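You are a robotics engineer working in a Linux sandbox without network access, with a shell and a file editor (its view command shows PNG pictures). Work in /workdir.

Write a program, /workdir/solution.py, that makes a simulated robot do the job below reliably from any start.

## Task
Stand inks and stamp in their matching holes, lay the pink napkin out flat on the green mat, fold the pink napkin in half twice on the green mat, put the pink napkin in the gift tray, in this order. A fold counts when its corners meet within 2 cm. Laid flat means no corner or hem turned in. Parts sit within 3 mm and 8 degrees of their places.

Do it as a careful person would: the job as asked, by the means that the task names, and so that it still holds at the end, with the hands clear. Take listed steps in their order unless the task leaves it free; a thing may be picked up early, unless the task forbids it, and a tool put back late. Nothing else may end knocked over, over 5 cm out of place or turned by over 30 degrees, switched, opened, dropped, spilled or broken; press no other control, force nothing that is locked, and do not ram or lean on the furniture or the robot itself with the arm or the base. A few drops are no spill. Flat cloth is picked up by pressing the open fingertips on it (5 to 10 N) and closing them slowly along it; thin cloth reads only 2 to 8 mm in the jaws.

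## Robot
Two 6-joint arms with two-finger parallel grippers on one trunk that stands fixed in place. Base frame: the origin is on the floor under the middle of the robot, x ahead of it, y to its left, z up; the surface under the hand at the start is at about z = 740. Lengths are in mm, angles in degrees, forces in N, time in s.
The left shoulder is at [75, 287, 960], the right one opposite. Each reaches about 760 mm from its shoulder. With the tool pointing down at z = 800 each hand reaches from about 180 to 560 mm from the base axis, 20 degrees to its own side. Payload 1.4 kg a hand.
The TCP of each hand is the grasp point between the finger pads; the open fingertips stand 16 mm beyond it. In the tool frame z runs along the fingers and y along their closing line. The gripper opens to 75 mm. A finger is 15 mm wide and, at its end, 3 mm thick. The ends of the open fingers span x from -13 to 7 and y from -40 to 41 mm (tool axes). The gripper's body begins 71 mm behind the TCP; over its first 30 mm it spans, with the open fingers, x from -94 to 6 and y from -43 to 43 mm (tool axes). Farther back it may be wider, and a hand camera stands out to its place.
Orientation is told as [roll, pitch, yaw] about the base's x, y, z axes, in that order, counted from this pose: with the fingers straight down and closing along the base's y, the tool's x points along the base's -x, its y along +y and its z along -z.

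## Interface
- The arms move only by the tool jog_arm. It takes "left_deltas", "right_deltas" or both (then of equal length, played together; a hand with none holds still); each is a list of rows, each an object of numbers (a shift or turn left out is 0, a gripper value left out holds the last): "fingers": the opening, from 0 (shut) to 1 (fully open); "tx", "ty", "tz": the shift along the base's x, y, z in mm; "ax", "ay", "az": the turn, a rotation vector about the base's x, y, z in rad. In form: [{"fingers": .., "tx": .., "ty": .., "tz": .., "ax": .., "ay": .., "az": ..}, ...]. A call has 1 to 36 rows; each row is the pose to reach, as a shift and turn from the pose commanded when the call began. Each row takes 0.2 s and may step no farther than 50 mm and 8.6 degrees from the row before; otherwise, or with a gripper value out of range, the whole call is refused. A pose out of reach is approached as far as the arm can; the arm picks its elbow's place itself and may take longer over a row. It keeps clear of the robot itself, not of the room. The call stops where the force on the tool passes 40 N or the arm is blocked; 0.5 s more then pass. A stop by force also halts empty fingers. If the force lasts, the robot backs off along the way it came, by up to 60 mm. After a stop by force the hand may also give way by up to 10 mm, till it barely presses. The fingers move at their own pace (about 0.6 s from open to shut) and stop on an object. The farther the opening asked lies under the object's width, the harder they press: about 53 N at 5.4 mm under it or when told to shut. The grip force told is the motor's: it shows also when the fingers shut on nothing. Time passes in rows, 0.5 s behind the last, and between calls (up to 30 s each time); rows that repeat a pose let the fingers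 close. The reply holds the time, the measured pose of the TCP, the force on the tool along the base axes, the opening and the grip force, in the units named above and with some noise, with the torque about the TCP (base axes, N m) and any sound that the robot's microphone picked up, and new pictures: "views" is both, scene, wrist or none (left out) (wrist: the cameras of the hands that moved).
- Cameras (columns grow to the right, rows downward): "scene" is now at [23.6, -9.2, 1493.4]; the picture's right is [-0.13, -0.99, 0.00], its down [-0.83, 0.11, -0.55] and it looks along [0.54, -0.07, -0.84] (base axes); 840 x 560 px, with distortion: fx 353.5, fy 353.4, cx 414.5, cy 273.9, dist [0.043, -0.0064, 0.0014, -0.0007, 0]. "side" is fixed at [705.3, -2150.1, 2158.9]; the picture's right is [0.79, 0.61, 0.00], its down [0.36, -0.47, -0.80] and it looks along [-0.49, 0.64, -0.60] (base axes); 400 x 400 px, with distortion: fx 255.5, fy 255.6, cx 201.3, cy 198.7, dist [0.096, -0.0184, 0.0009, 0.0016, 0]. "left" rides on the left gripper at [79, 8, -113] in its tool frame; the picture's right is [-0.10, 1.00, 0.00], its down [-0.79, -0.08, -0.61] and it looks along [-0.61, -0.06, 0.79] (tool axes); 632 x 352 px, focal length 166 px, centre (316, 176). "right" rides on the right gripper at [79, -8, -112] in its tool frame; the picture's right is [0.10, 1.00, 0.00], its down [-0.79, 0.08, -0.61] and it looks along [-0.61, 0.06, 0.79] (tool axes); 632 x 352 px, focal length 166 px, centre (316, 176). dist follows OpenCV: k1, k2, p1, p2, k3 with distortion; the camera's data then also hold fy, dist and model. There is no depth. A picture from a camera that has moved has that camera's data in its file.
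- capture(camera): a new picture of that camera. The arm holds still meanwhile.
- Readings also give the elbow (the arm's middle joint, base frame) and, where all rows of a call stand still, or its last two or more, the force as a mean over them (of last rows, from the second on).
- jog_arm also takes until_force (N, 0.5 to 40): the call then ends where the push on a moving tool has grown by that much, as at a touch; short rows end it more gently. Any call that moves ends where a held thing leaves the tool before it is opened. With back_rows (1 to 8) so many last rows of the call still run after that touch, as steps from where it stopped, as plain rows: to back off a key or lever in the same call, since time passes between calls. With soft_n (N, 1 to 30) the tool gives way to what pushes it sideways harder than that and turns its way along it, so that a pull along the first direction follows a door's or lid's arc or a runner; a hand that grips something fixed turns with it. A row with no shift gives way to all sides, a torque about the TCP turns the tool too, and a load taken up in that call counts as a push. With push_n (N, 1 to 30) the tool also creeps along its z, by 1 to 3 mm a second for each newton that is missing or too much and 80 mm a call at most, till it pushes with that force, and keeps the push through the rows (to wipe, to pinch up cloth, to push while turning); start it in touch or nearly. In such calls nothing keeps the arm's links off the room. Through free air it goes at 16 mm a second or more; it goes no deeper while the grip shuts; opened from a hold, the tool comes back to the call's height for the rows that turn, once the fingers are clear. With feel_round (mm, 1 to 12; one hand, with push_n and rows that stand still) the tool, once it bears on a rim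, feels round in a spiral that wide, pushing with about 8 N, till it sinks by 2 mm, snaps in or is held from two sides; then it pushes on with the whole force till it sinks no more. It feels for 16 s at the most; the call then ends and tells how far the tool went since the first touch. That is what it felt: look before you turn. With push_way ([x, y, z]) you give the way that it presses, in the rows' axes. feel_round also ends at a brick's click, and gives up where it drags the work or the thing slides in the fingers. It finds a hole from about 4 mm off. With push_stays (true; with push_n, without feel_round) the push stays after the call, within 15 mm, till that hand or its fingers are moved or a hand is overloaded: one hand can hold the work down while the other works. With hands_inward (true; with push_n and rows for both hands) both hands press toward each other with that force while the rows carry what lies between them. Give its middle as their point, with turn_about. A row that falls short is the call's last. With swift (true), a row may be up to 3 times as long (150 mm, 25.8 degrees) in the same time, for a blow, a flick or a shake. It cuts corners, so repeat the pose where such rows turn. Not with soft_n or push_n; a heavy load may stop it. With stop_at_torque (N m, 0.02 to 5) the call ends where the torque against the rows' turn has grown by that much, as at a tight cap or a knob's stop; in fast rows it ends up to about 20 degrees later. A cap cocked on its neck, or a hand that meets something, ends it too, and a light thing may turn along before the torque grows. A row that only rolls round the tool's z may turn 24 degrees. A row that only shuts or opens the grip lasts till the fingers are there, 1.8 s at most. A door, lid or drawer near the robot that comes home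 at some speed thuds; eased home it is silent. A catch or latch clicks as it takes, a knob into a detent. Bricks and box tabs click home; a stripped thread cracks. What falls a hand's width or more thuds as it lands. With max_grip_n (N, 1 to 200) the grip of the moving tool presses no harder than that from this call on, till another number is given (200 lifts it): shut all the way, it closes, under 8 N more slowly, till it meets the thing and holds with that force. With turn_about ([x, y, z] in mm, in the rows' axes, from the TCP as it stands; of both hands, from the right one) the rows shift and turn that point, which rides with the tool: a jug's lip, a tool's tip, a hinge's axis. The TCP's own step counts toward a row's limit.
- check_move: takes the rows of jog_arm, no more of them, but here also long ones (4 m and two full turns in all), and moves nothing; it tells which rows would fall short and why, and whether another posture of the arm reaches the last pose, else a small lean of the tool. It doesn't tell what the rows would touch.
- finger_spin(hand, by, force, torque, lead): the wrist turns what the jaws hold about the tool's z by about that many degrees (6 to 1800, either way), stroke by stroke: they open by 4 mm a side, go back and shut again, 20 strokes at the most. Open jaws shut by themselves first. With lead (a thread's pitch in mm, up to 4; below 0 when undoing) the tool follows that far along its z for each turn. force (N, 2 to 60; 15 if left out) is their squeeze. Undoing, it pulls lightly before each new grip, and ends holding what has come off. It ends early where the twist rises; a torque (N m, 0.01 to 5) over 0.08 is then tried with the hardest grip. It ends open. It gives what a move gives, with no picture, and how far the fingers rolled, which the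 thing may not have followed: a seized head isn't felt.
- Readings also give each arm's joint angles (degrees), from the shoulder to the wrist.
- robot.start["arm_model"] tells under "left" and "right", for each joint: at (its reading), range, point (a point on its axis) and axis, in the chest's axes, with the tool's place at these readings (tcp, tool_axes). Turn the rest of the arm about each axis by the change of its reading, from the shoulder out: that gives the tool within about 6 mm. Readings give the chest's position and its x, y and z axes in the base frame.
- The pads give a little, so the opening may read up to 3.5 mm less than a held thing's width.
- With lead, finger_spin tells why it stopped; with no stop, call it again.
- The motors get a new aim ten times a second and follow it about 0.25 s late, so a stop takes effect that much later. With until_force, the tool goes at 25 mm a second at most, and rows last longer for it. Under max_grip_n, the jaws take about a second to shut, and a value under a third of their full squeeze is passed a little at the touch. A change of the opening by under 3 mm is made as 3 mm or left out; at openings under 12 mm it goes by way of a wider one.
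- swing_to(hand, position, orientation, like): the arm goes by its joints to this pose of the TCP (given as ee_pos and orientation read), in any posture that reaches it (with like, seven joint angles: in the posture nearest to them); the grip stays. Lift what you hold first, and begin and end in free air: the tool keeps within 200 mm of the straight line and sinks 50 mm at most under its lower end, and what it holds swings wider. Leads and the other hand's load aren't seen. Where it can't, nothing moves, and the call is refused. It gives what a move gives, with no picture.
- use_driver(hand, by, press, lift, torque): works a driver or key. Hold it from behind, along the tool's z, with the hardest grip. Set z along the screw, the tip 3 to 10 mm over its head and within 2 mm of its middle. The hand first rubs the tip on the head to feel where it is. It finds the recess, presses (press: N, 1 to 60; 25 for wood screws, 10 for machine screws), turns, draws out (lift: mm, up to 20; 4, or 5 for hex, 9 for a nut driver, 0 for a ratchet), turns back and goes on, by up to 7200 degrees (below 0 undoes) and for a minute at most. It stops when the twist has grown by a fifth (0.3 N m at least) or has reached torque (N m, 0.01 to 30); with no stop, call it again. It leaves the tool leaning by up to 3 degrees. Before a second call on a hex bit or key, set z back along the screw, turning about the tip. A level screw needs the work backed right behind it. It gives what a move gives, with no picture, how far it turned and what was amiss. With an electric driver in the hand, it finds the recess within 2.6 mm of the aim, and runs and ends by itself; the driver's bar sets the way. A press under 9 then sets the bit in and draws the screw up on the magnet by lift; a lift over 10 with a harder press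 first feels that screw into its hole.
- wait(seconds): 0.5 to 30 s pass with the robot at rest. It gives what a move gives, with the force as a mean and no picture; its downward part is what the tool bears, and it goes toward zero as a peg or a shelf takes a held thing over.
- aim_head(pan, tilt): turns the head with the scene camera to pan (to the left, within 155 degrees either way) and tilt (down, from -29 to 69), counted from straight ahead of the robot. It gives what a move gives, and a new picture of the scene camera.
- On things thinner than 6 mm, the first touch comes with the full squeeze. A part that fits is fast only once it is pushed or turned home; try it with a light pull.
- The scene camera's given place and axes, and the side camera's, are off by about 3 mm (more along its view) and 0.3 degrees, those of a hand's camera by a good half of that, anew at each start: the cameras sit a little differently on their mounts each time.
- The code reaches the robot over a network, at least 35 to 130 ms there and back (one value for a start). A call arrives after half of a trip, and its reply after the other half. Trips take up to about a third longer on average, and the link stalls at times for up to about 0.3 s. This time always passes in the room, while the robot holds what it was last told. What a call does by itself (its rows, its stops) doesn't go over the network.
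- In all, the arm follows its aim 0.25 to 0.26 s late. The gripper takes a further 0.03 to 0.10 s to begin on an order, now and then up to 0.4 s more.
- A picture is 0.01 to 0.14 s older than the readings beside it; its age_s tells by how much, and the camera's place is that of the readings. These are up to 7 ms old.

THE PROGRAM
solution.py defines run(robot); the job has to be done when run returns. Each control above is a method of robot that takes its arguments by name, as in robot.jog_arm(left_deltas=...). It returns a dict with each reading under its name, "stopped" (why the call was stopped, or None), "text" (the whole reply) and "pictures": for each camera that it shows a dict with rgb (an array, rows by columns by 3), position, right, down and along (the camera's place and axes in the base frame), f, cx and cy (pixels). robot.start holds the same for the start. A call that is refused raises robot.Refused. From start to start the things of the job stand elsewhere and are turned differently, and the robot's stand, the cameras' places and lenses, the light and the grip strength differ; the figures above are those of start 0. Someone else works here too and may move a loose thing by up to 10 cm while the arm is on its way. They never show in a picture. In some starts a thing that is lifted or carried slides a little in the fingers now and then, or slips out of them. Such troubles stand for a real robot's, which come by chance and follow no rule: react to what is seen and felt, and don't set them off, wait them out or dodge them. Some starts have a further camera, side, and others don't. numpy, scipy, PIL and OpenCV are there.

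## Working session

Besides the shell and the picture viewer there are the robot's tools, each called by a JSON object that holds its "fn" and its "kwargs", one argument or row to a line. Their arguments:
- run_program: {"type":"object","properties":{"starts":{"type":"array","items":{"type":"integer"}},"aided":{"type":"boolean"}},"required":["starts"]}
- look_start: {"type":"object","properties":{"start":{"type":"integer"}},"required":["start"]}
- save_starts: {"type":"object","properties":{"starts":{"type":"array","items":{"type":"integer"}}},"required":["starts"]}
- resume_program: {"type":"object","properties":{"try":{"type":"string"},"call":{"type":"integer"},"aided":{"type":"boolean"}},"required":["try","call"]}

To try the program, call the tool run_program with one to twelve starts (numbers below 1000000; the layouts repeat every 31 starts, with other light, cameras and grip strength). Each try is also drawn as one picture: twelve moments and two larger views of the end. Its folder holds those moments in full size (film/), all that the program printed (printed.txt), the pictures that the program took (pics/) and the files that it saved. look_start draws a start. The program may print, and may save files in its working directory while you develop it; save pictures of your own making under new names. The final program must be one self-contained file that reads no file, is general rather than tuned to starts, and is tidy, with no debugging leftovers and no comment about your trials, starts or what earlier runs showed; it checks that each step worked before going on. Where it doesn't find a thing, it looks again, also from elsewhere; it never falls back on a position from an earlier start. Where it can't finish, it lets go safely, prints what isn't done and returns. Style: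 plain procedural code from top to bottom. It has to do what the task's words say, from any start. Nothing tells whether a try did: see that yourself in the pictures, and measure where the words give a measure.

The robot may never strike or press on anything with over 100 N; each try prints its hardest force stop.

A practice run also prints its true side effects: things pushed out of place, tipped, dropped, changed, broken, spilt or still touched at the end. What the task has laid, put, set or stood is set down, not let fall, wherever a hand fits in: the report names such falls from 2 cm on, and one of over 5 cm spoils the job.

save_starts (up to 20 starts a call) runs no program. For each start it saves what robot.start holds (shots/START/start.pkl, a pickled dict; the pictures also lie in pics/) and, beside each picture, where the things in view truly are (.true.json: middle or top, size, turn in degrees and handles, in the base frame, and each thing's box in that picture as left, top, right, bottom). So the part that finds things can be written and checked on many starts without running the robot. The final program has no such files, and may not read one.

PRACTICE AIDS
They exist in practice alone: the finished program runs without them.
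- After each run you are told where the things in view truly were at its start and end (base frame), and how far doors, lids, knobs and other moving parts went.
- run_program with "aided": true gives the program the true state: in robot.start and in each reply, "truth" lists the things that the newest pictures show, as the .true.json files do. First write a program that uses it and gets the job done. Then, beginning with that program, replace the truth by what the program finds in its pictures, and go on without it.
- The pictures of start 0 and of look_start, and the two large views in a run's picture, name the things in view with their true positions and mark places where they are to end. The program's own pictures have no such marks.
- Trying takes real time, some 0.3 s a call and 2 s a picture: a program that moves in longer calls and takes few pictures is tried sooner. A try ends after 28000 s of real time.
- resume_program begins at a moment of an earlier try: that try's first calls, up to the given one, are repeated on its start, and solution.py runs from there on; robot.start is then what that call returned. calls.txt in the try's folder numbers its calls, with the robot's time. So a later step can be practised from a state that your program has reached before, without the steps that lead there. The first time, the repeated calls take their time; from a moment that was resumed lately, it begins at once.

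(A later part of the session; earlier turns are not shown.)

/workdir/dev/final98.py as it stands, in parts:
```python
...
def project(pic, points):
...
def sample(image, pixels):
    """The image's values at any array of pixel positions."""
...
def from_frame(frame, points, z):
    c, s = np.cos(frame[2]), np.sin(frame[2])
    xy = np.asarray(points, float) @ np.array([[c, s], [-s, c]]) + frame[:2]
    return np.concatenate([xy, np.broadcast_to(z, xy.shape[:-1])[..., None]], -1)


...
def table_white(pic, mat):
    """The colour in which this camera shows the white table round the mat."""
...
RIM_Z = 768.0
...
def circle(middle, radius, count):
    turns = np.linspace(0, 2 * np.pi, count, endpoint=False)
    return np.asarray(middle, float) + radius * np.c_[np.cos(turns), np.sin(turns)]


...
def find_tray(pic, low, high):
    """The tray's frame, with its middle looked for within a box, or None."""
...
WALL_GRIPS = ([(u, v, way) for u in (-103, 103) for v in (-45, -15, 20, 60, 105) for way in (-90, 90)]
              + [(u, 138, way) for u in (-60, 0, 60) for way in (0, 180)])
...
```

```bash
cd /workdir; tail -130 runs/098_start28/calls.txt | cut -c1-260
```

```text
789 1387.2 s jog_arm
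790 1388.4 s jog_arm
791 1389.5 s jog_arm
792 1390.5 s jog_arm
793 1391.5 s jog_arm
794 1392.4 s jog_arm
795 1394.6 s jog_arm
796 1396.3 s jog_arm
797 1397.3 s jog_arm
798 1399.3 s jog_arm
799 1403.0 s jog_arm
800 1404.8 s jog_arm
801 1408.2 s jog_arm
802 1408.3 s capture
803 1411.7 s jog_arm
804 1412.9 s jog_arm
805 1414.0 s jog_arm
806 1415.0 s jog_arm
807 1415.9 s jog_arm
808 1416.9 s jog_arm
809 1419.1 s jog_arm
810 1420.8 s jog_arm
811 1421.8 s jog_arm
812 1423.8 s jog_arm
813 1425.5 s jog_arm
814 1426.5 s jog_arm
815 1428.6 s jog_arm
816 1432.3 s jog_arm
817 1434.1 s jog_arm
818 1437.7 s jog_arm
819 1437.8 s capture
820 1437.9 s capture
821 1438.9 s capture
822 1442.5 s jog_arm
823 1443.5 s jog_arm
824 1444.8 s jog_arm
825 1445.8 s jog_arm
826 1447.4 s jog_arm
827 1448.5 s jog_arm
828 1450.1 s jog_arm
829 1451.5 s jog_arm
830 1454.0 s jog_arm
831 1454.1 s capture
832 1457.9 s jog_arm
833 1458.9 s jog_arm
834 1460.2 s jog_arm
835 1461.2 s jog_arm
836 1462.8 s jog_arm
837 1463.9 s jog_arm
838 1465.5 s jog_arm
839 1466.8 s jog_arm
840 1469.5 s jog_arm
841 1469.6 s capture
842 1473.2 s jog_arm
843 1474.1 s jog_arm
844 1475.1 s jog_arm
845 1476.4 s jog_arm
846 1477.4 s jog_arm
847 1478.4 s jog_arm
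848 1479.7 s jog_arm
849 1480.9 s jog_arm
850 1482.4 s jog_arm
851 1483.8 s jog_arm
852 1486.3 s jog_arm
853 1486.4 s capture
854 1490.0 s jog_arm
855 1491.0 s jog_arm
856 1491.9 s jog_arm
857 1493.3 s jog_arm
858 1494.3 s jog_arm
859 1495.2 s jog_arm
860 1496.6 s jog_arm
861 1497.7 s jog_arm
862 1499.3 s jog_arm
863 1500.6 s jog_arm
864 1503.2 s jog_arm
865 1503.2 s capture
866 1508.9 s jog_arm
867 1510.5 s jog_arm
868 1511.8 s jog_arm
869 1513.1 s jog_arm
870 1516.5 s jog_arm
871 1516.5 s capture
872 1519.8 s jog_arm
873 1520.8 s jog_arm
874 1521.8 s jog_arm
875 1522.8 s jog_arm
876 1524.1 s jog_arm
877 1525.1 s jog_arm
878 1526.7 s jog_arm
879 1527.8 s jog_arm
880 1529.4 s jog_arm
881 1530.7 s jog_arm
882 1533.3 s jog_arm
883 1533.3 s capture
884 1536.8 s jog_arm
885 1537.8 s jog_arm
886 1539.2 s jog_arm
887 1540.1 s jog_arm
888 1541.1 s jog_arm
889 1542.7 s jog_arm
890 1543.9 s jog_arm
891 1545.4 s jog_arm
892 1546.8 s jog_arm
893 1549.4 s jog_arm
894 1549.4 s capture
895 1552.9 s jog_arm
896 1553.9 s jog_arm
897 1554.8 s jog_arm
898 1555.8 s jog_arm
899 1557.1 s jog_arm
900 1558.1 s jog_arm
901 1559.0 s jog_arm
902 1560.4 s jog_arm
903 1561.6 s jog_arm
904 1563.1 s jog_arm
905 1564.5 s jog_arm
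906 1567.1 s jog_arm
907 1567.1 s capture
908 1570.6 s jog_arm
909 1571.5 s jog_arm
910 1572.9 s jog_arm
911 1573.9 s jog_arm
912 1575.9 s jog_arm
913 1577.1 s jog_arm
914 1578.6 s jog_arm
915 1580.0 s jog_arm
916 1582.6 s jog_arm
917 1582.6 s capture
918 1582.9 s capture
```

```bash
cd /workdir; for f in $(grep -l "take_out" runs/*/printed.txt); do echo "== $f"; grep -n -A14 "take_out" $f | cut -c1-170 | head -40; tail -3 $f | cut -c1-200; done | head -230
```

```text
== runs/082_start0/printed.txt
317:    take_out(S);_pack(S,undone);say('FINISHED',undone)
318-                ~~~~~^^^^^^^^^^
319-  File "solution.py", line 2205, in pack_napkin
320-    line = fold_twice(S)
321-  File "solution.py", line 1986, in fold_twice
322-    line, plan = lay_flat(S, loose)
323-                 ~~~~~~~~^^^^^^^^^^
324-  File "solution.py", line 1833, in lay_flat
325-    elif fill > 0.45 and done.count('hang') < 3 and done.count('spread') < 10 and spread(S, line, fill > 0.8):
326-                                                                                  ~~~~~~^^^^^^^^^^^^^^^^^^^^^
327-  File "solution.py", line 1729, in spread
328-    lay_out(S, way * np.sign(to_frame(start, line.mean(0))[0]), half if taut else max(half - 8, 95), twists, 0 if taut else 50)
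329-    ~~~~~~~^^^^^^^^^^^^^^^^^^^^^^^^^^^^^^^^^^^^^^^^^^^^^^^^^^^^^^^^^^^^^^^^^^^^^^^^^^^^^^^^^^^^^^^^^^^^^^^^^^^^^^^^^^^^^^^^^^^^
330-  File "solution.py", line 1655, in lay_out
331-    move(S, poses(20, 60), step=20)
 
 

== runs/082_start13/printed.txt
302:    take_out(S);_pack(S,undone);say('FINISHED',undone)
303-                ~~~~~^^^^^^^^^^
304-  File "solution.py", line 2205, in pack_napkin
305-    line = fold_twice(S)
306-  File "solution.py", line 1986, in fold_twice
307-    line, plan = lay_flat(S, loose)
308-                 ~~~~~~~~^^^^^^^^^^
309-  File "solution.py", line 1827, in lay_flat
310-    spread(S, line, True, -1)
311-    ~~~~~~^^^^^^^^^^^^^^^^^^^
312-  File "solution.py", line 1725, in spread
313-    if bites and pinch(S, bites, 34, 8, line.mean(0)):
314-                 ~~~~~^^^^^^^^^^^^^^^^^^^^^^^^^^^^^^^
315-  File "solution.py", line 1500, in pinch
316-    pinch_once(S, bites, opening, force)
 
 

== runs/082_start15/printed.txt
319:    take_out(S);_pack(S,undone);say('FINISHED',undone)
320-                ~~~~~^^^^^^^^^^
321-  File "solution.py", line 2205, in pack_napkin
322-    line = fold_twice(S)
323-  File "solution.py", line 1994, in fold_twice
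324-    fold(S, plan, 70, 10, SECOND_DESCENT, 2)
325-    ~~~~^^^^^^^^^^^^^^^^^^^^^^^^^^^^^^^^^^^^
326-  File "solution.py", line 1958, in fold
327-    if not (sweep([(start, (0, height / 2, 0)), way[0]], step=24) and sweep(way[1:], step=26, turn=5, hold=3)):
328-                                                                      ~~~~~^^^^^^^^^^^^^^^^^^^^^^^^^^^^^^^^^^
329-  File "solution.py", line 1953, in sweep
330-    return move(S, paths, **options) and all(holds_cloth(S, side) for side in SIDES)
331-           ~~~~^^^^^^^^^^^^^^^^^^^^^
332-  File "solution.py", line 215, in move
333-    return send(S, in_small_steps(S, plans), fingers, **options)
 
 

== runs/090_start18/printed.txt
373:    take_out(S);_pack(S,undone);say('FINISHED',undone)
374-                ~~~~~^^^^^^^^^^
375-  File "solution.py", line 2251, in pack_napkin
376-    line = fold_twice(S)
377-  File "solution.py", line 2040, in fold_twice
378-    fold(S, plan, 70, 10, -1, thickest)
379-    ~~~~^^^^^^^^^^^^^^^^^^^^^^^^^^^^^^^
380-  File "solution.py", line 1987, in fold
381-    if not pinch(S, bites, opening, force) or max(width(S, side) for side in SIDES) > thickest:
382-           ~~~~~^^^^^^^^^^^^^^^^^^^^^^^^^^
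383-  File "solution.py", line 1505, in pinch
384-    pinch_once(S, bites, opening, force)
385-    ~~~~~~~~~~^^^^^^^^^^^^^^^^^^^^^^^^^^
386-  File "solution.py", line 1487, in pinch_once
387-    if not come_down(S, bites, opening):
 
 

== runs/090_start19/printed.txt
399:    take_out(S);_pack(S,undone);say('FINISHED',undone)
400-                ~~~~~^^^^^^^^^^
401-  File "solution.py", line 2251, in pack_napkin
402-    line = fold_twice(S)
403-  File "solution.py", line 2033, in fold_twice
404-    line, plan = lay_flat(S, loose)
405-                 ~~~~~~~~^^^^^^^^^^
406-  File "solution.py", line 1849, in lay_flat
407-    line = look_at_napkin(S)
408-  File "solution.py", line 1385, in look_at_napkin
409-    withdraw(S, sides)
410-    ~~~~~~~~^^^^^^^^^^
411-  File "solution.py", line 905, in withdraw
412-    if not paths or move(S, paths, step=44, hold=1):
413-                    ~~~~^^^^^^^^^^^^^^^^^^^^^^^^^^^
 
 

== runs/090_start2/printed.txt
332:    take_out(S);_pack(S,undone);say('FINISHED',undone)
333-                ~~~~~^^^^^^^^^^
334-  File "solution.py", line 2251, in pack_napkin
335-    line = fold_twice(S)
336-  File "solution.py", line 2033, in fold_twice
337-    line, plan = lay_flat(S, loose)
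338-                 ~~~~~~~~^^^^^^^^^^
339-  File "solution.py", line 1854, in lay_flat
340-    if near and (step := touch_up(S, line, rough, done)):
341-                         ~~~~~~~~^^^^^^^^^^^^^^^^^^^^^^
342-  File "solution.py", line 1834, in touch_up
343-    if abs(skew) > 9 and rough < 14 and done.count('stretch') < 2 and square_up(S, line, skew):
344-                                                                      ~~~~~~~~~^^^^^^^^^^^^^^^
345-  File "solution.py", line 1800, in square_up
346-    return drag(S, ways, 7)
 
 

== runs/090_start31/printed.txt
370:    take_out(S);_pack(S,undone);say('FINISHED',undone)
371-                ~~~~~^^^^^^^^^^
372-  File "solution.py", line 2251, in pack_napkin
373-    line = fold_twice(S)
374-  File "solution.py", line 2033, in fold_twice
375-    line, plan = lay_flat(S, loose)
376-                 ~~~~~~~~^^^^^^^^^^
377-  File "solution.py", line 1854, in lay_flat
378-    if near and (step := touch_up(S, line, rough, done)):
379-                         ~~~~~~~~^^^^^^^^^^^^^^^^^^^^^^
380-  File "solution.py", line 1837, in touch_up
381-    if rough > least and ('comb', way) not in done and comb(S, line, way):
382-                                                       ~~~~^^^^^^^^^^^^^^
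383-  File "solution.py", line 1790, in comb
384-    return slide(S, line, 60 * way) and slide(S, look_at_napkin(S), -16 * way)
 
 

== runs/090_start4/printed.txt
340:    take_out(S);_pack(S,undone);say('FINISHED',undone)
341-                ~~~~~^^^^^^^^^^
342-  File "solution.py", line 2251, in pack_napkin
343-    line = fold_twice(S)
344-  File "solution.py", line 2033, in fold_twice
345-    line, plan = lay_flat(S, loose)
346-                 ~~~~~~~~^^^^^^^^^^
347-  File "solution.py", line 1854, in lay_flat
348-    if near and (step := touch_up(S, line, rough, done)):
349-                         ~~~~~~~~^^^^^^^^^^^^^^^^^^^^^^
350-  File "solution.py", line 1832, in touch_up
351-    if not pulled and slide(S, line, 24 * inward):
352-                      ~~~~~^^^^^^^^^^^^^^^^^^^^^^
353-  File "solution.py", line 1784, in slide
354-    return drag(S, ways, 4)
 
 

== runs/095_start64/printed.txt
319:    take_out(S);_pack(S,undone);say('FINISHED',undone)
320-                ~~~~~^^^^^^^^^^
321-  File "solution.py", line 2264, in pack_napkin
322-    line = fold_twice(S)
323-  File "solution.py", line 2046, in fold_twice
324-    line, plan = lay_flat(S, loose)
325-                 ~~~~~~~~^^^^^^^^^^
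326-  File "solution.py", line 1854, in lay_flat
327-    if near and (step := touch_up(S, line, rough, done)):
328-                         ~~~~~~~~^^^^^^^^^^^^^^^^^^^^^^
329-  File "solution.py", line 1837, in touch_up
330-    if rough > least and ('comb', way) not in done and comb(S, line, way):
331-                                                       ~~~~^^^^^^^^^^^^^^
332-  File "solution.py", line 1790, in comb
333-    return slide(S, line, 60 * way) and slide(S, look_at_napkin(S), -16 * way)
 
 
```

```bash
cd /workdir; cat dev/t67.py; sed -n "$(grep -n '^def look_at_napkin' solution.py | cut -d: -f1),+32p" solution.py; sed -n "$(grep -n '^def bluntness' solution.py | cut -d: -f1),+14p" solution.py;  sed -n "$(grep -n '^def four_corners' solution.py | cut -d: -f1),+24p" solution.py; sed -n "$(grep -n '^def let_go(' solution.py | cut -d: -f1),+22p" solution.py; sed -n "$(grep -n '^def strain' solution.py | cut -d: -f1),+22p" solution.py; sed -n "$(grep -n '^def look_for_tray' solution.py | cut -d: -f1),+28p" solution.py
```

```text
import glob,json,sys
exec(open('/workdir/dev/final98.py').read())
def load(f):
    p=json.load(open(f[:-4]+'.json'));p['rgb']=cv2.imread(f)[...,::-1].copy();p['position']=np.array(p['position']);return p
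MAT={20:(525,0),21:(475,50),22:(375,0),23:(525,0),24:(475,50),25:(375,0),26:(525,0),27:(475,50),28:(475,50),29:(475,50),30:(425,-100)}
rows=[]
for n in map(int,sys.argv[2:]):
    fs=sorted(glob.glob('/workdir/runs/098_start%d/pics/*_scene.png'%n),key=lambda f:int(f.split('/')[-1].split('_')[0]))
    mat=np.r_[MAT[n],0.];white=table_white(load(fs[2]),mat);tiles=[];last=-9
    for f in fs[-24:]:
        k=int(f.split('/')[-1].split('_')[0])
        if k-last<3: continue
        last=k
        pic=load(f);pic['white']=white;line=napkin_outline(pic,mat,747)
        if line is None or misfit(line,158,156)>40: continue
        c=line.mean(0);g=np.moveaxis(np.indices((200,200)),0,-1)*-1.25+125+c
        im=sample(pic['rgb'].astype(np.float32),project(pic,np.dstack([g,np.full((200,200),748.)]))).clip(0,255).astype(np.uint8).copy()
        cv2.putText(im,'%d/%d d%.0f g%.0f,%.0f'%(n,k,disorder(line),open_corner(line,-50)[1],open_corner(line,-80)[1]),(2,12),0,.45,(255,255,0));tiles.append(im)
    tiles=tiles[-8:];rows.append(np.hstack([np.zeros((200,200,3),np.uint8)]*(8-len(tiles))+tiles))
cv2.imwrite(sys.argv[1],np.vstack(rows)[...,::-1])
def look_at_napkin(S, sides=tuple(SIDES), z=CLOTH_Z):
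    """Takes these hands out of the way and gives the napkin's outline."""
    withdraw(S, sides)
    pic = head_picture(S)
    line = napkin_outline(pic, S['mat'], z)
    if line is None:
        raise Trouble('the napkin is not in view')
    return line


# ---------------------------------------------------------------- handling the napkin

def stance(S, side, xy, yaw, opening):
    """The cost and the lean with which a hand that faces yaw can press its fingertips on the table at a point."""
    points, best = hand_points(opening), (np.inf, None)
    for lean in sorted(range(-15, 55, 3), key=lambda lean: abs(lean - 4)):
        cost = abs(lean - 4) / 3
        if cost < best[0]:
            low, high = (tips_at(at(xy, MAT_Z + z), tool(yaw, lean)) for z in (-14, 60))
            spare = min(margin(S, side, *low), margin(S, side, *high))
            if spare > 3:
                gap = min(room(S, side, low, points), room(S, side, high, points))
                best = min(best, (cost + 0.6 * max(12 - spare, 0) + max(8 - gap, 0) + 20 * max(-gap, 0), lean),
                           key=lambda entry: entry[0])
    return best


def bite_near(S, side, line, target, yaw=None, opening=34.0, inset=13.0):
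    """The best (cost, point, yaw, lean) for pinching near a target with both fingertips on the napkin."""
    yaw = heading(target - arm_base(side)) if yaw is None else yaw
    spots = target + grid(np.arange(-57, 58, 3), np.arange(-57, 58, 3))
    spots = spots[depth_in(line, spots) > inset]
    best = (np.inf, None, None, None)
def bluntness(line):
    """By how many mm an outline falls short of each of its four corners."""
    return np.linalg.norm(line[:, None] - four_corners(line), axis=2).min(0)


def roughness(line):
    """By how many mm the worst corner, hem or side of an outline falls short of the flat napkin's."""
    corners = four_corners(line)
    dent = depth_in(resampled(corners), line).max()
    notch = depth_in(resampled(cv2.convexHull(np.float32(line))[:, 0]), line).max()
    short = NAPKIN - np.linalg.norm(corners - np.roll(corners, 1, 0), axis=1).min()
    return max(dent, 0.7 * bluntness(line).max(), notch, 0.7 * short, NAPKIN - area(line) / NAPKIN)


def look_at_napkin(S, sides=tuple(SIDES), z=CLOTH_Z):
def four_corners(line):
    """Where the four straight sides that fit an outline meet, anticlockwise from the far right."""
    box = cv2.boxPoints(cv2.minAreaRect(np.float32(line))).astype(float)
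    box = box[np.argsort([(heading(corner - box.mean(0)) + 90) % 360 for corner in box])]
    sides = []
    for start, end in zip(box, np.roll(box, -1, 0)):
        along, inward = to_frame(np.r_[start, np.radians(heading(end - start))], line).T
        size, breadth = np.linalg.norm(end - start), inward.max()
        near = line[(np.abs(along - size / 2) < 0.38 * size) & (inward < breadth / 4)]
        near = np.float32(near if len(near) > 5 else [start, end])
        sides.append(cv2.fitLine(near, cv2.DIST_HUBER, 2, 0.01, 0.01).reshape(2, 2))
    return np.array([b + v * np.linalg.solve(np.c_[u, -v], b - a)[1] for (u, a), (v, b) in zip(np.roll(sides, 1, 0), sides)])


def frame_of(corners):
    ahead = unit(corners[0] + corners[1] - corners[2] - corners[3])
    left = unit(corners[1] + corners[2] - corners[0] - corners[3])
    return np.r_[corners.mean(0), np.radians(heading(ahead + [left[1], -left[0]]))]


def bluntness(line):
    """By how many mm an outline falls short of each of its four corners."""
    return np.linalg.norm(line[:, None] - four_corners(line), axis=2).min(0)


def let_go(S, side, opening):
    """Opens the fingers a little and lifts them off what they held."""
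    grip(S, {side: opening}, rows=4)
    p, R = hand(S, side)
    S['aim'][side] = p, R
    move(S, {side: (p + UP * 50, R)}, step=14)


def set_down(S, side, colour, held, foot, yaw):
    """Stands the held part at a point or, if the way there is barred, where it was taken from."""
    for foot, yaw in ((foot, yaw), held['from'], held['from']):
        if not still_held(S, side, held) or carry_part(S, side, colour, held, foot + UP * 12, yaw):
            break
    if still_held(S, side, held):
        p, R = S['aim'][side]
        move(S, {side: (p - UP * ((p + R @ held['foot'] - foot)[2] + 5), R)}, step=6, hold=2)
    let_go(S, side, held['width'] + 22)


def elbow_room(S, colour, spots):
    """How far spots on the table are from the tray, the napkin and the other parts."""
    others = [foot[:2] for name, foot in S['feet'].items() if name != colour] + [post[:2] for post in S['heap']]
    return np.min([off_tray(S, spots)] + [np.linalg.norm(spots[:, :2] - other, axis=1) for other in others], 0)
def strain(S, side, pose, points):
    """The cost of a pose that is near the joints' limits or near other things."""
    spare = margin(S, side, *pose)
    if spare < 2:
        return np.inf
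    gap = room(S, side, pose, points)
    return 0.6 * max(10 - spare, 0) + max(9 - gap, 0) + 20 * max(2 - gap, 0)


def best_grasp(S, side, colour, foot, leans, grips, picking):
    """The cheapest (cost, yaw, lean, grip) for holding a part that stands at foot.  For picking it has to be in sight."""
    bearing = heading(foot[:2] - arm_base(side))
    best = (np.inf, None, None, None)
    for height, size in grips:
        points = hand_points(size + (20 if picking else 8))
        for turn, lean in grid(np.arange(-90, 91, 10), leans):
            cost = abs(turn) / 12 + abs(lean - 12) / 5 + (height - 28) / 2 + 4 * S['setbacks'][colour] * S['dice'].random()
            cost += 4 * max(-SIDES[side] * bearing - 62, 0)
            if cost < best[0]:
                R = tool(bearing + turn, lean)
                low, high = tips_at(foot + UP * height, R), tips_at(foot + UP * (height + 70), R)
                spare = min(margin(S, side, *low), margin(S, side, *high))
                if spare > 3:
def look_for_tray(S):
    """Finds the tray, turning the head if need be, and gives the picture."""
    withdraw(S)
    for pan in (None, 20, -20, 0):
        if pan is not None:
            S['robot'].aim_head(pan=pan, tilt=56)
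        pic = head_picture(S)
        tray = find_tray(pic, S['mat'][:2] + [-200, 40], S['mat'][:2] + [250, 500])
        if tray is not None:
            S['tray'] = tray
            S['feet'] = {colour: hole_place(S, colour) for colour in S['placed']}
            return pic
    raise Trouble('the gift tray is not in view')


def sightings(S, pic, colour, least):
    """The places beside the tray where a picture shows this part standing, the likeliest first."""
    return [foot for score, foot in standing_parts(pic, colour, S['mat'][:2] + [-260, -620], S['mat'][:2] + [330, 300])
            if score > least and off_tray(S, foot) > 10
            and sum(np.linalg.norm(foot - wrong) < 15 for wrong in S['not found at'][colour]) < 3]


def note_parts(S, pic):
    """Notes where the picture shows those parts standing whose places are not known."""
    for colour in PARTS:
        if colour not in S['feet'] and (found := sightings(S, pic, colour, 0.15)):
            S['feet'][colour] = found[0]
```

```bash
cd /workdir; grep -n "width(S, 'left')\|say(" dev/p6_tray.py | head -20; grep -n -A4 "^def holds_cloth" solution.py; grep -h -i "wall" runs/09[0-7]*/printed.txt | cut -c1-150 | head -30; echo; grep -h -i "wall" runs/0[89]*/printed.txt | wc -l
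```

```text
51:    say('carry tray', S['tray'] * [1, 1, 57.3], goal * [1, 1, 57.3], cost, hold)  #DEV
60:        say('wall', width(S, 'left'), miss(S, 'left'))  #DEV
61:        if (0.9 < width(S, 'left') < 9 and move(S, {'left': on_wall(frames[0], hold, 3)}, step=6, hold=1)
74:        say('tray off', off[:2], wrap(np.degrees(off[2])))  #DEV
133:    say('nip', inside, corner * [1, 1, 57.3], width(S, 'left'), to_frame(corner, tips(S, 'left')), gaps().max(), (to_frame(corner, nap()) - to_frame(corner, a)).T.round().tolist())  #DEV
152:    say('dock', [(round(c), (f * [1, 1, 57.3]).round().tolist(), int(w), int(v)) for c, f, w, v in sorted(options, key=lambda o: o[0])[:3]])  #DEV
182:    say('in tray', within_floor(S, line).min().round(), misfit(line, 160, 156))  #DEV
1507:def holds_cloth(S, side):
1508-    return 0.9 < width(S, side) < 22
1509-
1510-
1511-def tips(S, side):
[819 1412s r2080] wall 2.5 [ 4.5 -1.6  3.8]
[868 1489s r2210] wall 2.5 [-0.8 -0.6 -1.3]
[314 464s r353] wall 2.5 [-0.1  1.  -1.7]
[614 1012s r1216] wall 2.5 [-1.4 -0.5 -2.3]
[647 1069s r1303] wall 2.5 [ 0.8  0.5 -0.9]
[688 1138s r1422] wall 2.6 [-2.8 -0.4 -5.1]
[880 1507s r2057] wall 2.5 [-0.3  0.3  0.1]
[913 1565s r2157] wall 2.6 [-1.6 -0.4 -2.3]
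[324 478s r374] wall 2.4 [ 0.6  0.1 -1. ]
[650 1115s r1517] wall 2.4 [1.5 0.5 1.4]
[684 1180s r1625] wall 2.7 [ 1.  -1.3 -0. ]
[723 1249s r1737] wall 2.4 [ 0.7 -1.   0.3]
[307 462s r383] wall 2.5 [ 1.1 -1.2 -0.1]
[538 906s r1162] wall 2.5 [-2.4  1.3 -2.9]
[572 966s r1271] wall 2.5 [-3.3  0.7 -3.2]
[612 1043s r1427] wall 2.5 [-2.3  0.5 -2.2]
[335 494s r404] wall 2.4 [-0.9 -0.6 -1.2]
[630 1052s r1387] wall 2.4 [-0.8  0.4 -2.2]
[663 1111s r1497] wall 2.6 [ 0.3 -0.6 -1.1]
[705 1186s r1650] wall 2.4 [-1.   0.4 -2. ]
[323 467s r361] wall 2.7 [-1.7 -0.3 -6.3]
[606 1008s r1305] wall 2.4 [-0.4  0.6 -3.1]
[639 1065s r1403] wall 2.4 [-1.3 -0.1 -0.7]
[686 1141s r1549] wall 2.7 [-0.7 -0.6 -2.4]
[318 468s r358] wall 2.7 [-0.4 -1.3 -0.4]
[659 1106s r1314] wall 2.5 [ 0.8  0.8 -1.6]
[693 1174s r1431] wall 2.7 [ 0.9 -0.3 -0.7]
[732 1245s r1557] wall 2.5 [ 1.1 -2.2  0.5]
[1004 1777s r2438] wall 2.7 [-1.5  0.3 -2. ]
[1037 1843s r2545] wall 2.7 [-1.7 -1.  -1.9]

143
```

```bash
cd /workdir; cat > dev/t68.py <<'EOF'
import glob,json,sys
exec(open('/workdir/dev/final98.py').read())
def load(f):
    p=json.load(open(f[:-4]+'.json'));p['rgb']=cv2.imread(f)[...,::-1].copy();p['position']=np.array(p['position']);return p
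MAT={20:(525,0),21:(475,50),22:(375,0),23:(525,0),24:(475,50),25:(375,0),26:(525,0),27:(475,50),28:(475,50),29:(475,50),30:(425,-100)}
for n in (28,23):
    fs=sorted(glob.glob('/workdir/runs/098_start%d/pics/*_scene.png'%n),key=lambda f:int(f.split('/')[-1].split('_')[0]))
    mat=np.r_[MAT[n],0.];white=table_white(load(fs[2]),mat)
    for f in fs[2:3]+fs[-15:]:
        pic=load(f);pic['white']=white
        t=find_tray(pic,mat[:2]+[-200,40],mat[:2]+[250,500])
        print(n,f.split('/')[-1],None if t is None else np.round([t[0],t[1],np.degrees(t[2])],1),flush=True)
EOF
timeout 120 python3 dev/t68.py; cat dev/t65.py | head -50
```

```text
28 037_scene.png [462.6 309.  239.3]
28 839_scene.png [455.  436.1 253.8]
28 853_scene.png [454.5 436.  254.1]
28 870_scene.png [454.3 435.4 253.8]
28 871_scene.png [454.5 436.  254.1]
28 872_scene.png [454.5 436.  254.1]
28 882_scene.png [455.1 436.1 253.8]
28 892_scene.png [454.2 435.5 253.4]
28 904_scene.png [454.3 435.4 253.8]
28 916_scene.png [454.2 435.5 253.4]
28 922_scene.png [454.3 435.4 253.8]
28 934_scene.png [454.3 435.4 253.8]
28 945_scene.png [454.2 435.5 253.4]
28 958_scene.png [454.3 435.4 253.8]
28 968_scene.png [454.5 436.  254.1]
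28 969_scene.png [454.3 435.4 253.8]
23 037_scene.png [538.9 333.4 159.7]
23 1244_scene.png [550.3 374.5 179.3]
23 1256_scene.png [550.3 374.5 179.3]
23 1281_scene.png [551.7 374.5 179.7]
23 1308_scene.png [551.6 374.5 179.6]
23 1319_scene.png [550.3 374.5 179.3]
23 1331_scene.png [551.7 374.5 179.7]
23 1332_scene.png [551.7 374.4 179.7]
23 1333_scene.png [550.9 374.4 179.3]
23 1344_scene.png [550.9 374.4 179.3]
23 1356_scene.png [546.2 373.7 178.9]
23 1367_scene.png [546.  373.  179.3]
23 1378_scene.png [545.4 373.  178.9]
23 1384_scene.png [544.9 373.  178.9]
23 1400_scene.png [538.7 332.9 161.5]
23 1401_scene.png [536.9 332.8 160.5]
import pickle,numpy as np,itertools,re
from scipy.stats import spearmanr
D={n:pickle.load(open('feat_%s.pkl'%n,'rb')) for n in ('mat','tray','home')}
keys=[k for k in D['mat'][1][0] if k!='way']
for n,names in (('mat',['mat']),('tray',['tray','home'])):
    R=sum((D[m][0] for m in names),[]);F=sum((D[m][1] for m in names),[])
    keep=[i for i,r in enumerate(R) if r['g']<60];R=[R[i] for i in keep];F=[F[i] for i in keep]
    g=np.array([r['g'] for r in R]);X=np.array([[f[k] for k in keys] for f in F]);grp=np.array([r['f'].split('/')[3] for r in R])
    w=np.array([1/np.sum(grp==x)**.7 for x in grp])
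    res=[]
    for m in (1,2,3):
        for c in itertools.combinations(range(len(keys)),m):
            A=np.c_[np.ones(len(g)),X[:,c]];pred=np.zeros(len(g));y=np.log(g)
            for x in set(grp):
                t=grp!=x;b=np.linalg.lstsq(A[t]*w[t,None]**.5,y[t]*w[t]**.5,rcond=None)[0];pred[~t]=A[~t]@b
            b=np.linalg.lstsq(A*w[:,None]**.5,y*w**.5,rcond=None)[0]
            o=np.argsort(pred);cw=np.cumsum(w[o])/w.sum()
            res.append((m,np.sqrt(np.average((pred-y)**2,weights=w)),[keys[i] for i in c],b.round(3).tolist(),[round(float(np.average(g[o[cw<q]]<20,weights=w[o[cw<q]])),2) for q in (.15,.25,.35,.5,1.1)]))
    print(n,len(g),len(set(grp)),'sd',np.log(g).std())
    for m in (1,2,3):
        for r in sorted([r for r in res if r[0]==m],key=lambda r:r[1])[:4]: print('  ',r)
R,F=D['mat']
for r,f in sorted(zip(R,F),key=lambda t:t[1]['span']+t[1]['blunt'])[:62]:
    print(r['f'][14:],'%.0f %.0f'%(r['g'],r['g2']),' '.join('%s %.0f'%(k,f[k]) for k in ('span','blunt','smax','long','gap','diag')),(r['C'][:,2]-742).round())
```

```bash
cd /workdir; grep -h " wall " runs/0[89]*/printed.txt | awk '{print $5}' | sort -n | uniq -c | tr '\n' ';'; echo; for f in runs/0[89]*/printed.txt; do awk -v f=$f '/carry tray/{c=$0} / wall /{ if ($5<1.5||$5>4) {print f; print "  " c; print "  " $0} }' $f; done | cut -c1-220 | head -60; echo; grep -h "carry tray" runs/09[5-7]*/printed.txt | sed 's/.*\] //' | cut -c1-60 | head -70 | tr '\n' ';'; sed -n "$(grep -n '^def find_tray' solution.py | cut -d: -f1),+32p" solution.py; grep -n "^TRAY_HALF\|^RIM_Z\|^FLOOR_Z\|^FLOOR_MIDDLE\|^HOLES" solution.py
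```

```text
      6 0.0;      1 2.2;     17 2.3;     30 2.4;     47 2.5;     30 2.6;     11 2.7;
runs/082_start17/printed.txt
  [314 476s r471] carry tray [355.7 375.   74.7] [355.6 413.7  75. ] 1.347750414519009 (-103, -15, -90, 5)
  [321 488s r481] wall 0.0 [ 1.5 -0.8 -1.5]
runs/082_start17/printed.txt
  [326 494s r489] carry tray [354.7 371.7  75.3] [355.6 413.7  75. ] 1.347750414519009 (-103, -15, -90, 5)
  [331 503s r495] wall 0.0 [-3.4  0.5 -1.3]
runs/092_start48/printed.txt
  [304 454s r342] carry tray [363.4 384.9  75.1] [363.6 426.4  74.7] 1.347750414519009 (-103, -15, -90, 5)
  [310 464s r346] wall 0.0 [-2.6  1.4 -1.6]
runs/092_start48/printed.txt
  [315 471s r352] carry tray [362.8 385.9  74.7] [363.6 426.4  74.7] 1.347750414519009 (-103, -15, -90, 5)
  [322 481s r357] wall 0.0 [ 1.9 -0.1 -0.6]
runs/092_start48/printed.txt
  [327 487s r361] carry tray [362.8 385.9  74.7] [363.6 426.4  74.7] 1.347750414519009 (-103, -15, -90, 5)
  [333 496s r366] wall 0.0 [ 1.   0.4 -1.2]
runs/092_start48/printed.txt
  [338 503s r371] carry tray [362.8 385.9  74.7] [363.6 426.4  74.7] 1.347750414519009 (-103, -15, -90, 5)
  [346 514s r377] wall 0.0 [ 2.2 -0.3  0.4]

1.347750414519009 (-103, -15, -90, 5);1.347750414519009 (-103, -15, -90, 5);2.1477504145190087 (-103, -15, -90, 9);1.347750414519009 (103, -45, 90, 5);4.803350146935191 (-103, -45, 90, 5);1.347750414519009 (-103, -15, 90, 5);1.347750414519009 (-103, -15, -90, 5);7.051383975396336 (-103, -15, 90, -15);1.347750414519009 (-103, -15, 90, 5);1.347750414519009 (103, -45, 90, 5);1.347750414519009 (103, -45, 90, 5);1.347750414519009 (103, -45, 90, 5);1.347750414519009 (103, -15, -90, 5);1.347750414519009 (-103, -15, -90, 5);1.347750414519009 (-103, -15, -90, 5);1.347750414519009 (-103, -15, -90, 5);1.347750414519009 (-103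, -15, -90, 5);1.347750414519009 (103, -45, 90, 5);1.347750414519009 (-103, -15, -90, 5);1.347750414519009 (-103, -15, -90, 5);1.347750414519009 (-103, -45, 90, 5);1.347750414519009 (-103, -15, -90, 5);1.347750414519009 (-103, -15, -90, 5);1.347750414519009 (-103, -15, -90, 5);1.347750414519009 (-103, -15, -90, 5);1.347750414519009 (-103, -15, -90, 5);1.347750414519009 (-103, -15, -90, 5);1.347750414519009 (103, -45, 90, 5);1.347750414519009 (103, -45, 90, 5);1.347750414519009 (-103, -45, 90, 5);1.347750414519009 (-103, -15, -90, 5);1.347750414519009 (-103, -15, -90, 5);1.347750414519009 (-103, -15, -90, 5);1.347750414519009 (-103, -45, 90, 5);1.347750414519009 (103, -45, 90, 5);1.347750414519009 (-103, -45, 90, 5);1.347750414519009 (-103, -15, -90, 5);1.347750414519009 (103, -45, 90, 5);1.347750414519009 (103, -45, 90, 5);1.347750414519009 (-103, -15, -90, 5);1.347750414519009 (103, -45, 90, 5);10.388012762940935 (-103, -45, 90, 9);31.403585780269225 (103, -45, -90, 1);1.347750414519009 (103, -45, 90, 5);1.347750414519009 (103, -15, -90, 5);1.347750414519009 (103, -15, -90, 5);2.1477504145190087 (103, -45, -90, 9);1.347750414519009 (103, -45, 90, 5);14.120190928052619 (103, -15, 90, -11);1.9143192123485093 (-103, -45, -90, 5);def find_tray(pic, low, high):
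    """The tray's frame, with its middle looked for within a box, or None."""
    images = {colour: likeness(pic, colour) for colour in HOLES}
    images['any'] = np.max(list(images.values()), 0)
    middles = grid(np.arange(low[0] - 130, high[0] + 130, 5), np.arange(low[1] - 130, high[1] + 130, 5), [STRIP_Z])
    frames = []
    for colour in ('blue', 'red', 'yellow'):
        near = middles[sample(cv2.dilate(images[colour], square(9)), project(pic, middles)) > 0.3]
        ring = np.c_[circle((0, 0), 16, 12), np.zeros(12)]
        for _, middle in best_places(sample(images[colour], project(pic, near[:, None] + ring)).mean(1), near, 8, 8):
            frames += [np.r_[from_frame(np.r_[middle[:2], turn], -np.array(HOLES[colour]), 0)[:2], turn]
                       for turn in np.radians(np.arange(0, 360, 3))]
    if not frames:
        return None
    frames = np.array(frames)
    for size in (3, 1.5, 0.7):
        best = frames[tray_scores(pic, images, frames).argmax()]
        strip = from_frame(best, [0, -106], 0)[:2]
        frames = np.array([np.r_[from_frame(np.r_[strip + size * v[:2], best[2] + size * v[2] / 120], [0, 106], 0)[:2],
                                 best[2] + size * v[2] / 120] for v in grid(*[range(-2, 3)] * 3)])
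    scores = tray_scores(pic, images, frames)
    return frames[scores.argmax()] if scores.max() > 0.25 else None


def place_by_tray(pic, tray, filled):
    """The picture with its camera placed by those parts of the rings that the filled holes leave in view, or None."""
    light = (smooth(pic, 0.6) / pic['white']).min(2)
    to_white = np.array([way for way in circle((0, 0), 1, 48) if abs(way[1]) > 0.35] * len(HOLES))
    count = len(to_white) // len(HOLES)
    marks = np.repeat(list(HOLES.values()), count, 0) + np.repeat(list(RINGS.values()), count)[:, None] * to_white
    sight = (to_frame(tray, pic['position']) - marks) / (pic['position'][2] - STRIP_Z)
    in_view = np.ones(len(marks), bool)
    for colour, height in itertools.product(filled, range(8, 41, 8)):
608:TRAY_HALF = np.array([105.0, 140.0])
609:HOLES = {'blue': (-80.3, -106.3), 'red': (-41.2, -106.3), 'yellow': (-2.0, -106.3), 'green': (37.1, -106.3),
612:FLOOR_MIDDLE = np.array([0.0, 31.0])
615:FLOOR_Z = 745.0
616:RIM_Z = 768.0
```

```bash
cd /workdir; cat > dev/t69.py <<'EOF'
import glob,json,sys
exec(open('/workdir/dev/final98.py').read())
def load(f):
    p=json.load(open(f[:-4]+'.json'));p['rgb']=cv2.imread(f)[...,::-1].copy();p['position']=np.array(p['position']);return p
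MAT={23:(525,0),28:(475,50)}
tiles=[]
for n,k in ((28,904),(23,1319)):
    fs=sorted(glob.glob('/workdir/runs/098_start%d/pics/*_scene.png'%n),key=lambda f:int(f.split('/')[-1].split('_')[0]))
    mat=np.r_[MAT[n],0.];white=table_white(load(fs[2]),mat)
    pic=load('/workdir/runs/098_start%d/pics/%d_scene.png'%(n,k));pic['white']=white
    t=find_tray(pic,mat[:2]+[-200,40],mat[:2]+[250,500])
    c=t[:2];g=np.moveaxis(np.indices((500,500)),0,-1)*-0.9+225+c
    im=sample(pic['rgb'].astype(np.float32),project(pic,np.dstack([g,np.full((500,500),RIM_Z)]))).clip(0,255).astype(np.uint8).copy()
    px=lambda p:tuple(int(round(v)) for v in ((225+c-p[:2])/0.9)[::-1])
    for u,v,way in WALL_GRIPS:
        cv2.circle(im,px(from_frame(t,[u,v],0)),2,(255,0,0),-1)
    tiles.append(im)
cv2.imwrite('/workdir/dev/m3.png',np.hstack(tiles)[...,::-1])
EOF
timeout 100 python3 dev/t69.py
```

```text
(no output)
```

View /workdir/dev/m3.png

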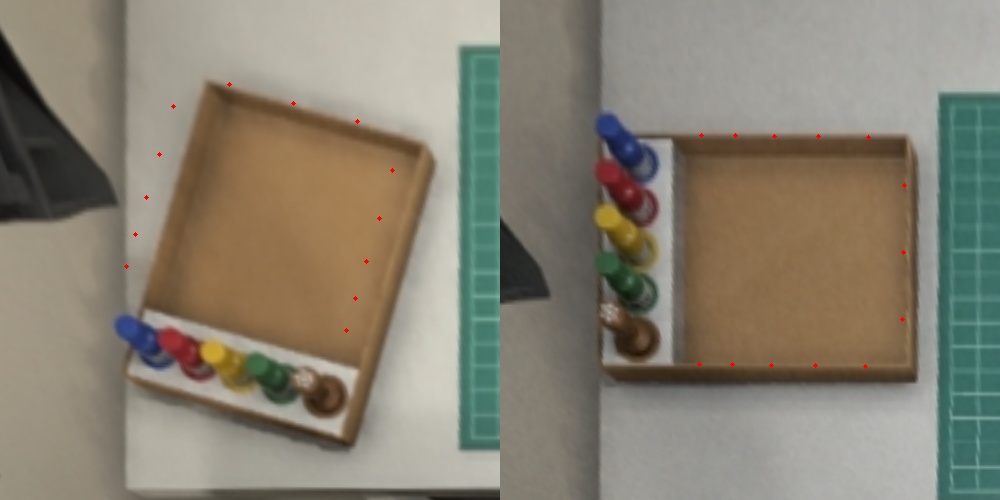

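```bash
cd /workdir; sed -n 596,668p solution.py; sed -n "$(grep -n '^def likeness' solution.py | cut -d: -f1),+22p" solution.py; sed -n "$(grep -n '^def smooth' solution.py | cut -d: -f1),+12p" solution.py; sed -n "$(grep -n '^def sample' solution.py | cut -d: -f1),+8p" solution.py; sed -n "$(grep -n '^def head_picture' solution.py | cut -d: -f1),+12p" solution.py; sed -n "$(grep -n '^def from_frame' solution.py | cut -d: -f1),+12p" solution.py; grep -n "find_tray\|tray_scores\|look_for_tray" solution.py; ls shots | wc -l; ls shots/0 shots/0/pics; python3 -c "
import json,glob
print(open(glob.glob('/workdir/shots/0/pics/*scene*.true.json')[0]).read()[:1500])"
```

```text
COLOURS = {'blue': (-133, 25, 0.45), 'red': (-3, 13, 0.45), 'yellow': (46, 9, 0.55), 'green': (126, 27, 0.28),
           'brown': (29, 12, 0.42), 'pink': (-32, 24, 0.13)}
# The parts' shapes as (radius, height) from the foot up: sides and ends of the coloured outline, arcs that show as
# edges (1: the far half, -1: the near half), heights of solid colour and of the label, and (height, width) to grip at.
INK = {'radius': 13, 'sides': [(13, 5), (13, 31), (13, 34), (13, 37), (10, 50), (10, 53), (10, 56)],
       'ends': [(10, 58, 1), (13, 1.5, -1)], 'arcs': [(13, 9.4, -1), (13, 28.2, -1), (10, 58, -1)],
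       'solid': (33, 42, 50), 'label': (15, 22), 'grips': ((28, 26), (44, 20)), 'lying grip': (28, 26)}
STAMP = {'radius': 15, 'sides': [(15, 6), (15, 11), (15, 16), (15, 21), (7.7, 33), (12, 47), (12, 50)],
         'ends': [(11, 53, 1), (15, 3, -1)], 'arcs': [(15, 22, -1)],
         'solid': (10, 20, 32), 'label': (), 'grips': ((32, 23), (40, 23)), 'lying grip': (44, 23)}
PARTS = {'blue': INK, 'red': INK, 'yellow': INK, 'green': INK, 'brown': STAMP}
# The tray in its own frame: outer half size, the holes with their rings' outer radii, and the free floor.
TRAY_HALF = np.array([105.0, 140.0])
HOLES = {'blue': (-80.3, -106.3), 'red': (-41.2, -106.3), 'yellow': (-2.0, -106.3), 'green': (37.1, -106.3),
         'brown': (78.3, -106.3)}
RINGS = {'blue': 18.7, 'red': 18.7, 'yellow': 18.7, 'green': 18.7, 'brown': 20.7}
FLOOR_MIDDLE = np.array([0.0, 31.0])
FLOOR_HALF = np.array([101.0, 105.0])
STRIP_Z = 763.0
FLOOR_Z = 745.0
RIM_Z = 768.0


def likeness(pic, *colours):
    """For each pixel, from 0 to 1, how much it has one of these colours."""
    hue, saturation, value = cv2.split(cv2.cvtColor(np.float32(smooth(pic, 0.7) / pic['white']), cv2.COLOR_RGB2HSV))
    return np.max([np.exp(-(wrap(hue - middle) / spread) ** 4) * np.minimum(saturation * value / (value + 0.05) / full, 1)
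                   for middle, spread, full in map(COLOURS.get, colours)], 0)


def edge_pixels(pic, sides, arcs, feet, axes, step):
    """Pixels just inside and just outside of a part's edges, for each of these feet and axes."""
    view = feet + 30 * axes - pic['position']
    aside = unit(np.cross(axes, view))
    upward = unit(np.cross(view, aside))
    ahead = np.cross(aside, axes)
    ahead *= np.sign((ahead * upward).sum(1))[:, None]
    marks = [(way * r, 0, h, way, 0) for r, h in sides for way in (-1, 1)]
    marks += [(r * np.cos(a), way * r * np.sin(a), h, np.cos(a), way * np.sin(a))
              for r, h, way in arcs for a in np.radians([30, 50, 70, 90, 110, 130, 150])]
    marks = np.array(marks)
    points = feet[:, None] + marks[:, :3] @ np.stack([aside, ahead, axes], 1)
    outward = step * np.linalg.norm(view, axis=1)[:, None, None] / pic['f'] * (marks[:, 3:] @ np.stack([aside, upward], 1))
    return project(pic, points - outward), project(pic, points + outward)


def part_scores(pic, image, shape, feet, axes):
    """How well a part, with its foot and axis at each of these places, fits the image of its colour."""
    inside, outside = edge_pixels(pic, shape['sides'], shape['ends'], feet, axes, 1.4)
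    solid = sample(image, project(pic, feet[:, None] + axes[:, None] * np.array(shape['solid'])[:, None]))
    score = (sample(image, inside) - sample(image, outside)).mean(1) * solid.mean(1)
    facing = unit(np.cross(np.cross(axes, pic['position'] - feet), axes))
    for h in shape['label']:
        score *= 1 - 0.3 * sample(image, project(pic, feet + h * axes + shape['radius'] * facing))
    return score * in_picture(pic, project(pic, feet + 30 * axes))


def fit_part(pic, shape, foot, axis, free):
    """Sets a part's foot and axis exactly on the edges in the picture; free: rows of (shift, change of the axis)."""
    image = np.log(smooth(pic, 0.6) + 25)
    for size, reach in ((1.0, 6), (0.5, 2), (0.25, 2)):
        steps = size * grid(*[range(-reach, reach + 1)] * len(free)) @ np.array(free, float)
        feet, axes = foot + steps[:, :3], unit(axis + steps[:, 3:])
        inside, outside = edge_pixels(pic, shape['sides'], shape['ends'] + shape['arcs'], feet, axes, 0.8)
        scores = np.sqrt(np.linalg.norm(sample(image, inside) - sample(image, outside), axis=-1) + 0.02).mean(1)
        foot, axis = feet[scores.argmax()], axes[scores.argmax()]
    return foot, axis, scores.max()


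def best_places(scores, places, apart, count):
    """The best scores, with their places, that lie some way apart."""
    found, scores = [], scores.copy()
    while len(found) < count and len(scores) and scores.max() > 0.08:
def likeness(pic, *colours):
    """For each pixel, from 0 to 1, how much it has one of these colours."""
    hue, saturation, value = cv2.split(cv2.cvtColor(np.float32(smooth(pic, 0.7) / pic['white']), cv2.COLOR_RGB2HSV))
    return np.max([np.exp(-(wrap(hue - middle) / spread) ** 4) * np.minimum(saturation * value / (value + 0.05) / full, 1)
                   for middle, spread, full in map(COLOURS.get, colours)], 0)


def edge_pixels(pic, sides, arcs, feet, axes, step):
    """Pixels just inside and just outside of a part's edges, for each of these feet and axes."""
    view = feet + 30 * axes - pic['position']
    aside = unit(np.cross(axes, view))
    upward = unit(np.cross(view, aside))
    ahead = np.cross(aside, axes)
    ahead *= np.sign((ahead * upward).sum(1))[:, None]
    marks = [(way * r, 0, h, way, 0) for r, h in sides for way in (-1, 1)]
    marks += [(r * np.cos(a), way * r * np.sin(a), h, np.cos(a), way * np.sin(a))
              for r, h, way in arcs for a in np.radians([30, 50, 70, 90, 110, 130, 150])]
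    marks = np.array(marks)
    points = feet[:, None] + marks[:, :3] @ np.stack([aside, ahead, axes], 1)
    outward = step * np.linalg.norm(view, axis=1)[:, None, None] / pic['f'] * (marks[:, 3:] @ np.stack([aside, upward], 1))
    return project(pic, points - outward), project(pic, points + outward)


def smooth(pic, sigma=1.0):
    return cv2.GaussianBlur(pic['rgb'].astype(np.float32), (0, 0), sigma)


def square(size):
    return np.ones((size, size), np.uint8)


def mat_mask(pic):
    red, green, blue = np.moveaxis(smooth(pic), -1, 0)
    mask = (((green - red) / (green + red + 20) > 0.09) & (green > 0.95 * blue)).astype(np.uint8)
    mask = cv2.morphologyEx(cv2.morphologyEx(mask, cv2.MORPH_CLOSE, square(5)), cv2.MORPH_OPEN, square(5))
    count, labels, stats, _ = cv2.connectedComponentsWithStats(mask)
def sample(image, pixels):
    """The image's values at any array of pixel positions."""
    flat = np.asarray(pixels, float).reshape(-1, 2)
    layers = image[..., None] if image.ndim == 2 else image
    values = np.stack([map_coordinates(layers[..., c], flat.T[::-1], output=np.float32, order=1, mode='nearest')
                       for c in range(layers.shape[2])], -1)
    return values.reshape(np.shape(pixels)[:-1] + image.shape[2:])


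def head_picture(S):
    pic = S['robot'].capture(camera='scene')['pictures']['scene']
    return nudged(dict(pic, position=np.array(pic['position'], float), white=S['white'].get('head')), S['head error'])


# ---------------------------------------------------------------- the mat, and calibrating on its grid

TABLE_Z = 740.0
MAT_Z = 742.0
MAT_SIZE = np.array([380.0, 420.0])
GRID_SHARE = 0.9434


def from_frame(frame, points, z):
    c, s = np.cos(frame[2]), np.sin(frame[2])
    xy = np.asarray(points, float) @ np.array([[c, s], [-s, c]]) + frame[:2]
    return np.concatenate([xy, np.broadcast_to(z, xy.shape[:-1])[..., None]], -1)


def smooth(pic, sigma=1.0):
    return cv2.GaussianBlur(pic['rgb'].astype(np.float32), (0, 0), sigma)


def square(size):
    return np.ones((size, size), np.uint8)

707:def tray_scores(pic, images, frames):
720:def find_tray(pic, low, high):
736:        best = frames[tray_scores(pic, images, frames).argmax()]
740:    scores = tray_scores(pic, images, frames)
914:def look_for_tray(S):
921:        tray = find_tray(pic, S['mat'][:2] + [-200, 40], S['mat'][:2] + [250, 500])
952:    pic = look_for_tray(S)
2124:        pic = look_for_tray(S)
2208:        look_for_tray(S)
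2232:        look_for_tray(S)
20
shots/0:
pics
start.pkl

shots/0/pics:
000_left.json
000_left.png
000_left.true.json
000_right.json
000_right.png
000_right.true.json
000_scene.json
000_scene.png
000_scene.true.json
000_side.json
000_side.png
000_side.true.json
{"time_s": 0.0, "things": [{"name": "gift tray", "centre": [485.0, 254.0, 754.0], "size": [210.0, 280.0, 26.0], "yaw": 125.0, "tilt": 0, "foot_top_z": [740.0, 769.0], "box": [204, 239, 349, 372]}, {"name": "blue ink bottle", "centre": [426.0, -380.0, 769.0], "size": [26.0, 26.0, 58.0], "yaw": -170.0, "tilt": 0, "foot_top_z": [740.0, 798.0], "box": [537, 275, 554, 296]}, {"name": "red ink bottle", "centre": [383.0, -316.0, 769.0], "size": [26.0, 26.0, 58.0], "yaw": 7.0, "tilt": 0, "foot_top_z": [740.0, 798.0], "box": [517, 294, 533, 315]}, {"name": "yellow ink bottle", "centre": [519.0, -343.0, 769.0], "size": [26.0, 26.0, 58.0], "yaw": 130.0, "tilt": 0, "foot_top_z": [740.0, 798.0], "box": [512, 254, 517, 266]}, {"name": "green ink bottle", "centre": [367.0, -524.0, 769.0], "size": [26.0, 26.0, 58.0], "yaw": 126.0, "tilt": 0, "foot_top_z": [740.0, 798.0], "box": [605, 289, 627, 310]}, {"name": "snowflake stamp", "centre": [317.0, -191.0, 767.0], "size": [30.0, 30.0, 54.0], "yaw": -138.0, "tilt": 0, "foot_top_z": [740.0, 794.0], "box": [470, 327, 486, 348]}, {"name": "pink napkin", "centre": [664.0, -273.0, 758.0], "corners": [[789.0, -346.0, 741.0], [591.0, -175.0, 743.0], [560.0, -214.0, 751.0], [736.0, -416.0, 741.0]], "top_z": 799.0, "own_corners": [[612.0, -191.0, 744.0], [620.0, -289.0, 741.0], [736.0, -416.0, 741.0], [676.0, -217.0, 756.0]], "lies_open": 0.24, "box": [447, 186, 519, 252]}, {"name": "green mat", "top": [525.0, -50.0, 742.0], "size": [420.0, 380.0], "yaw"
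```

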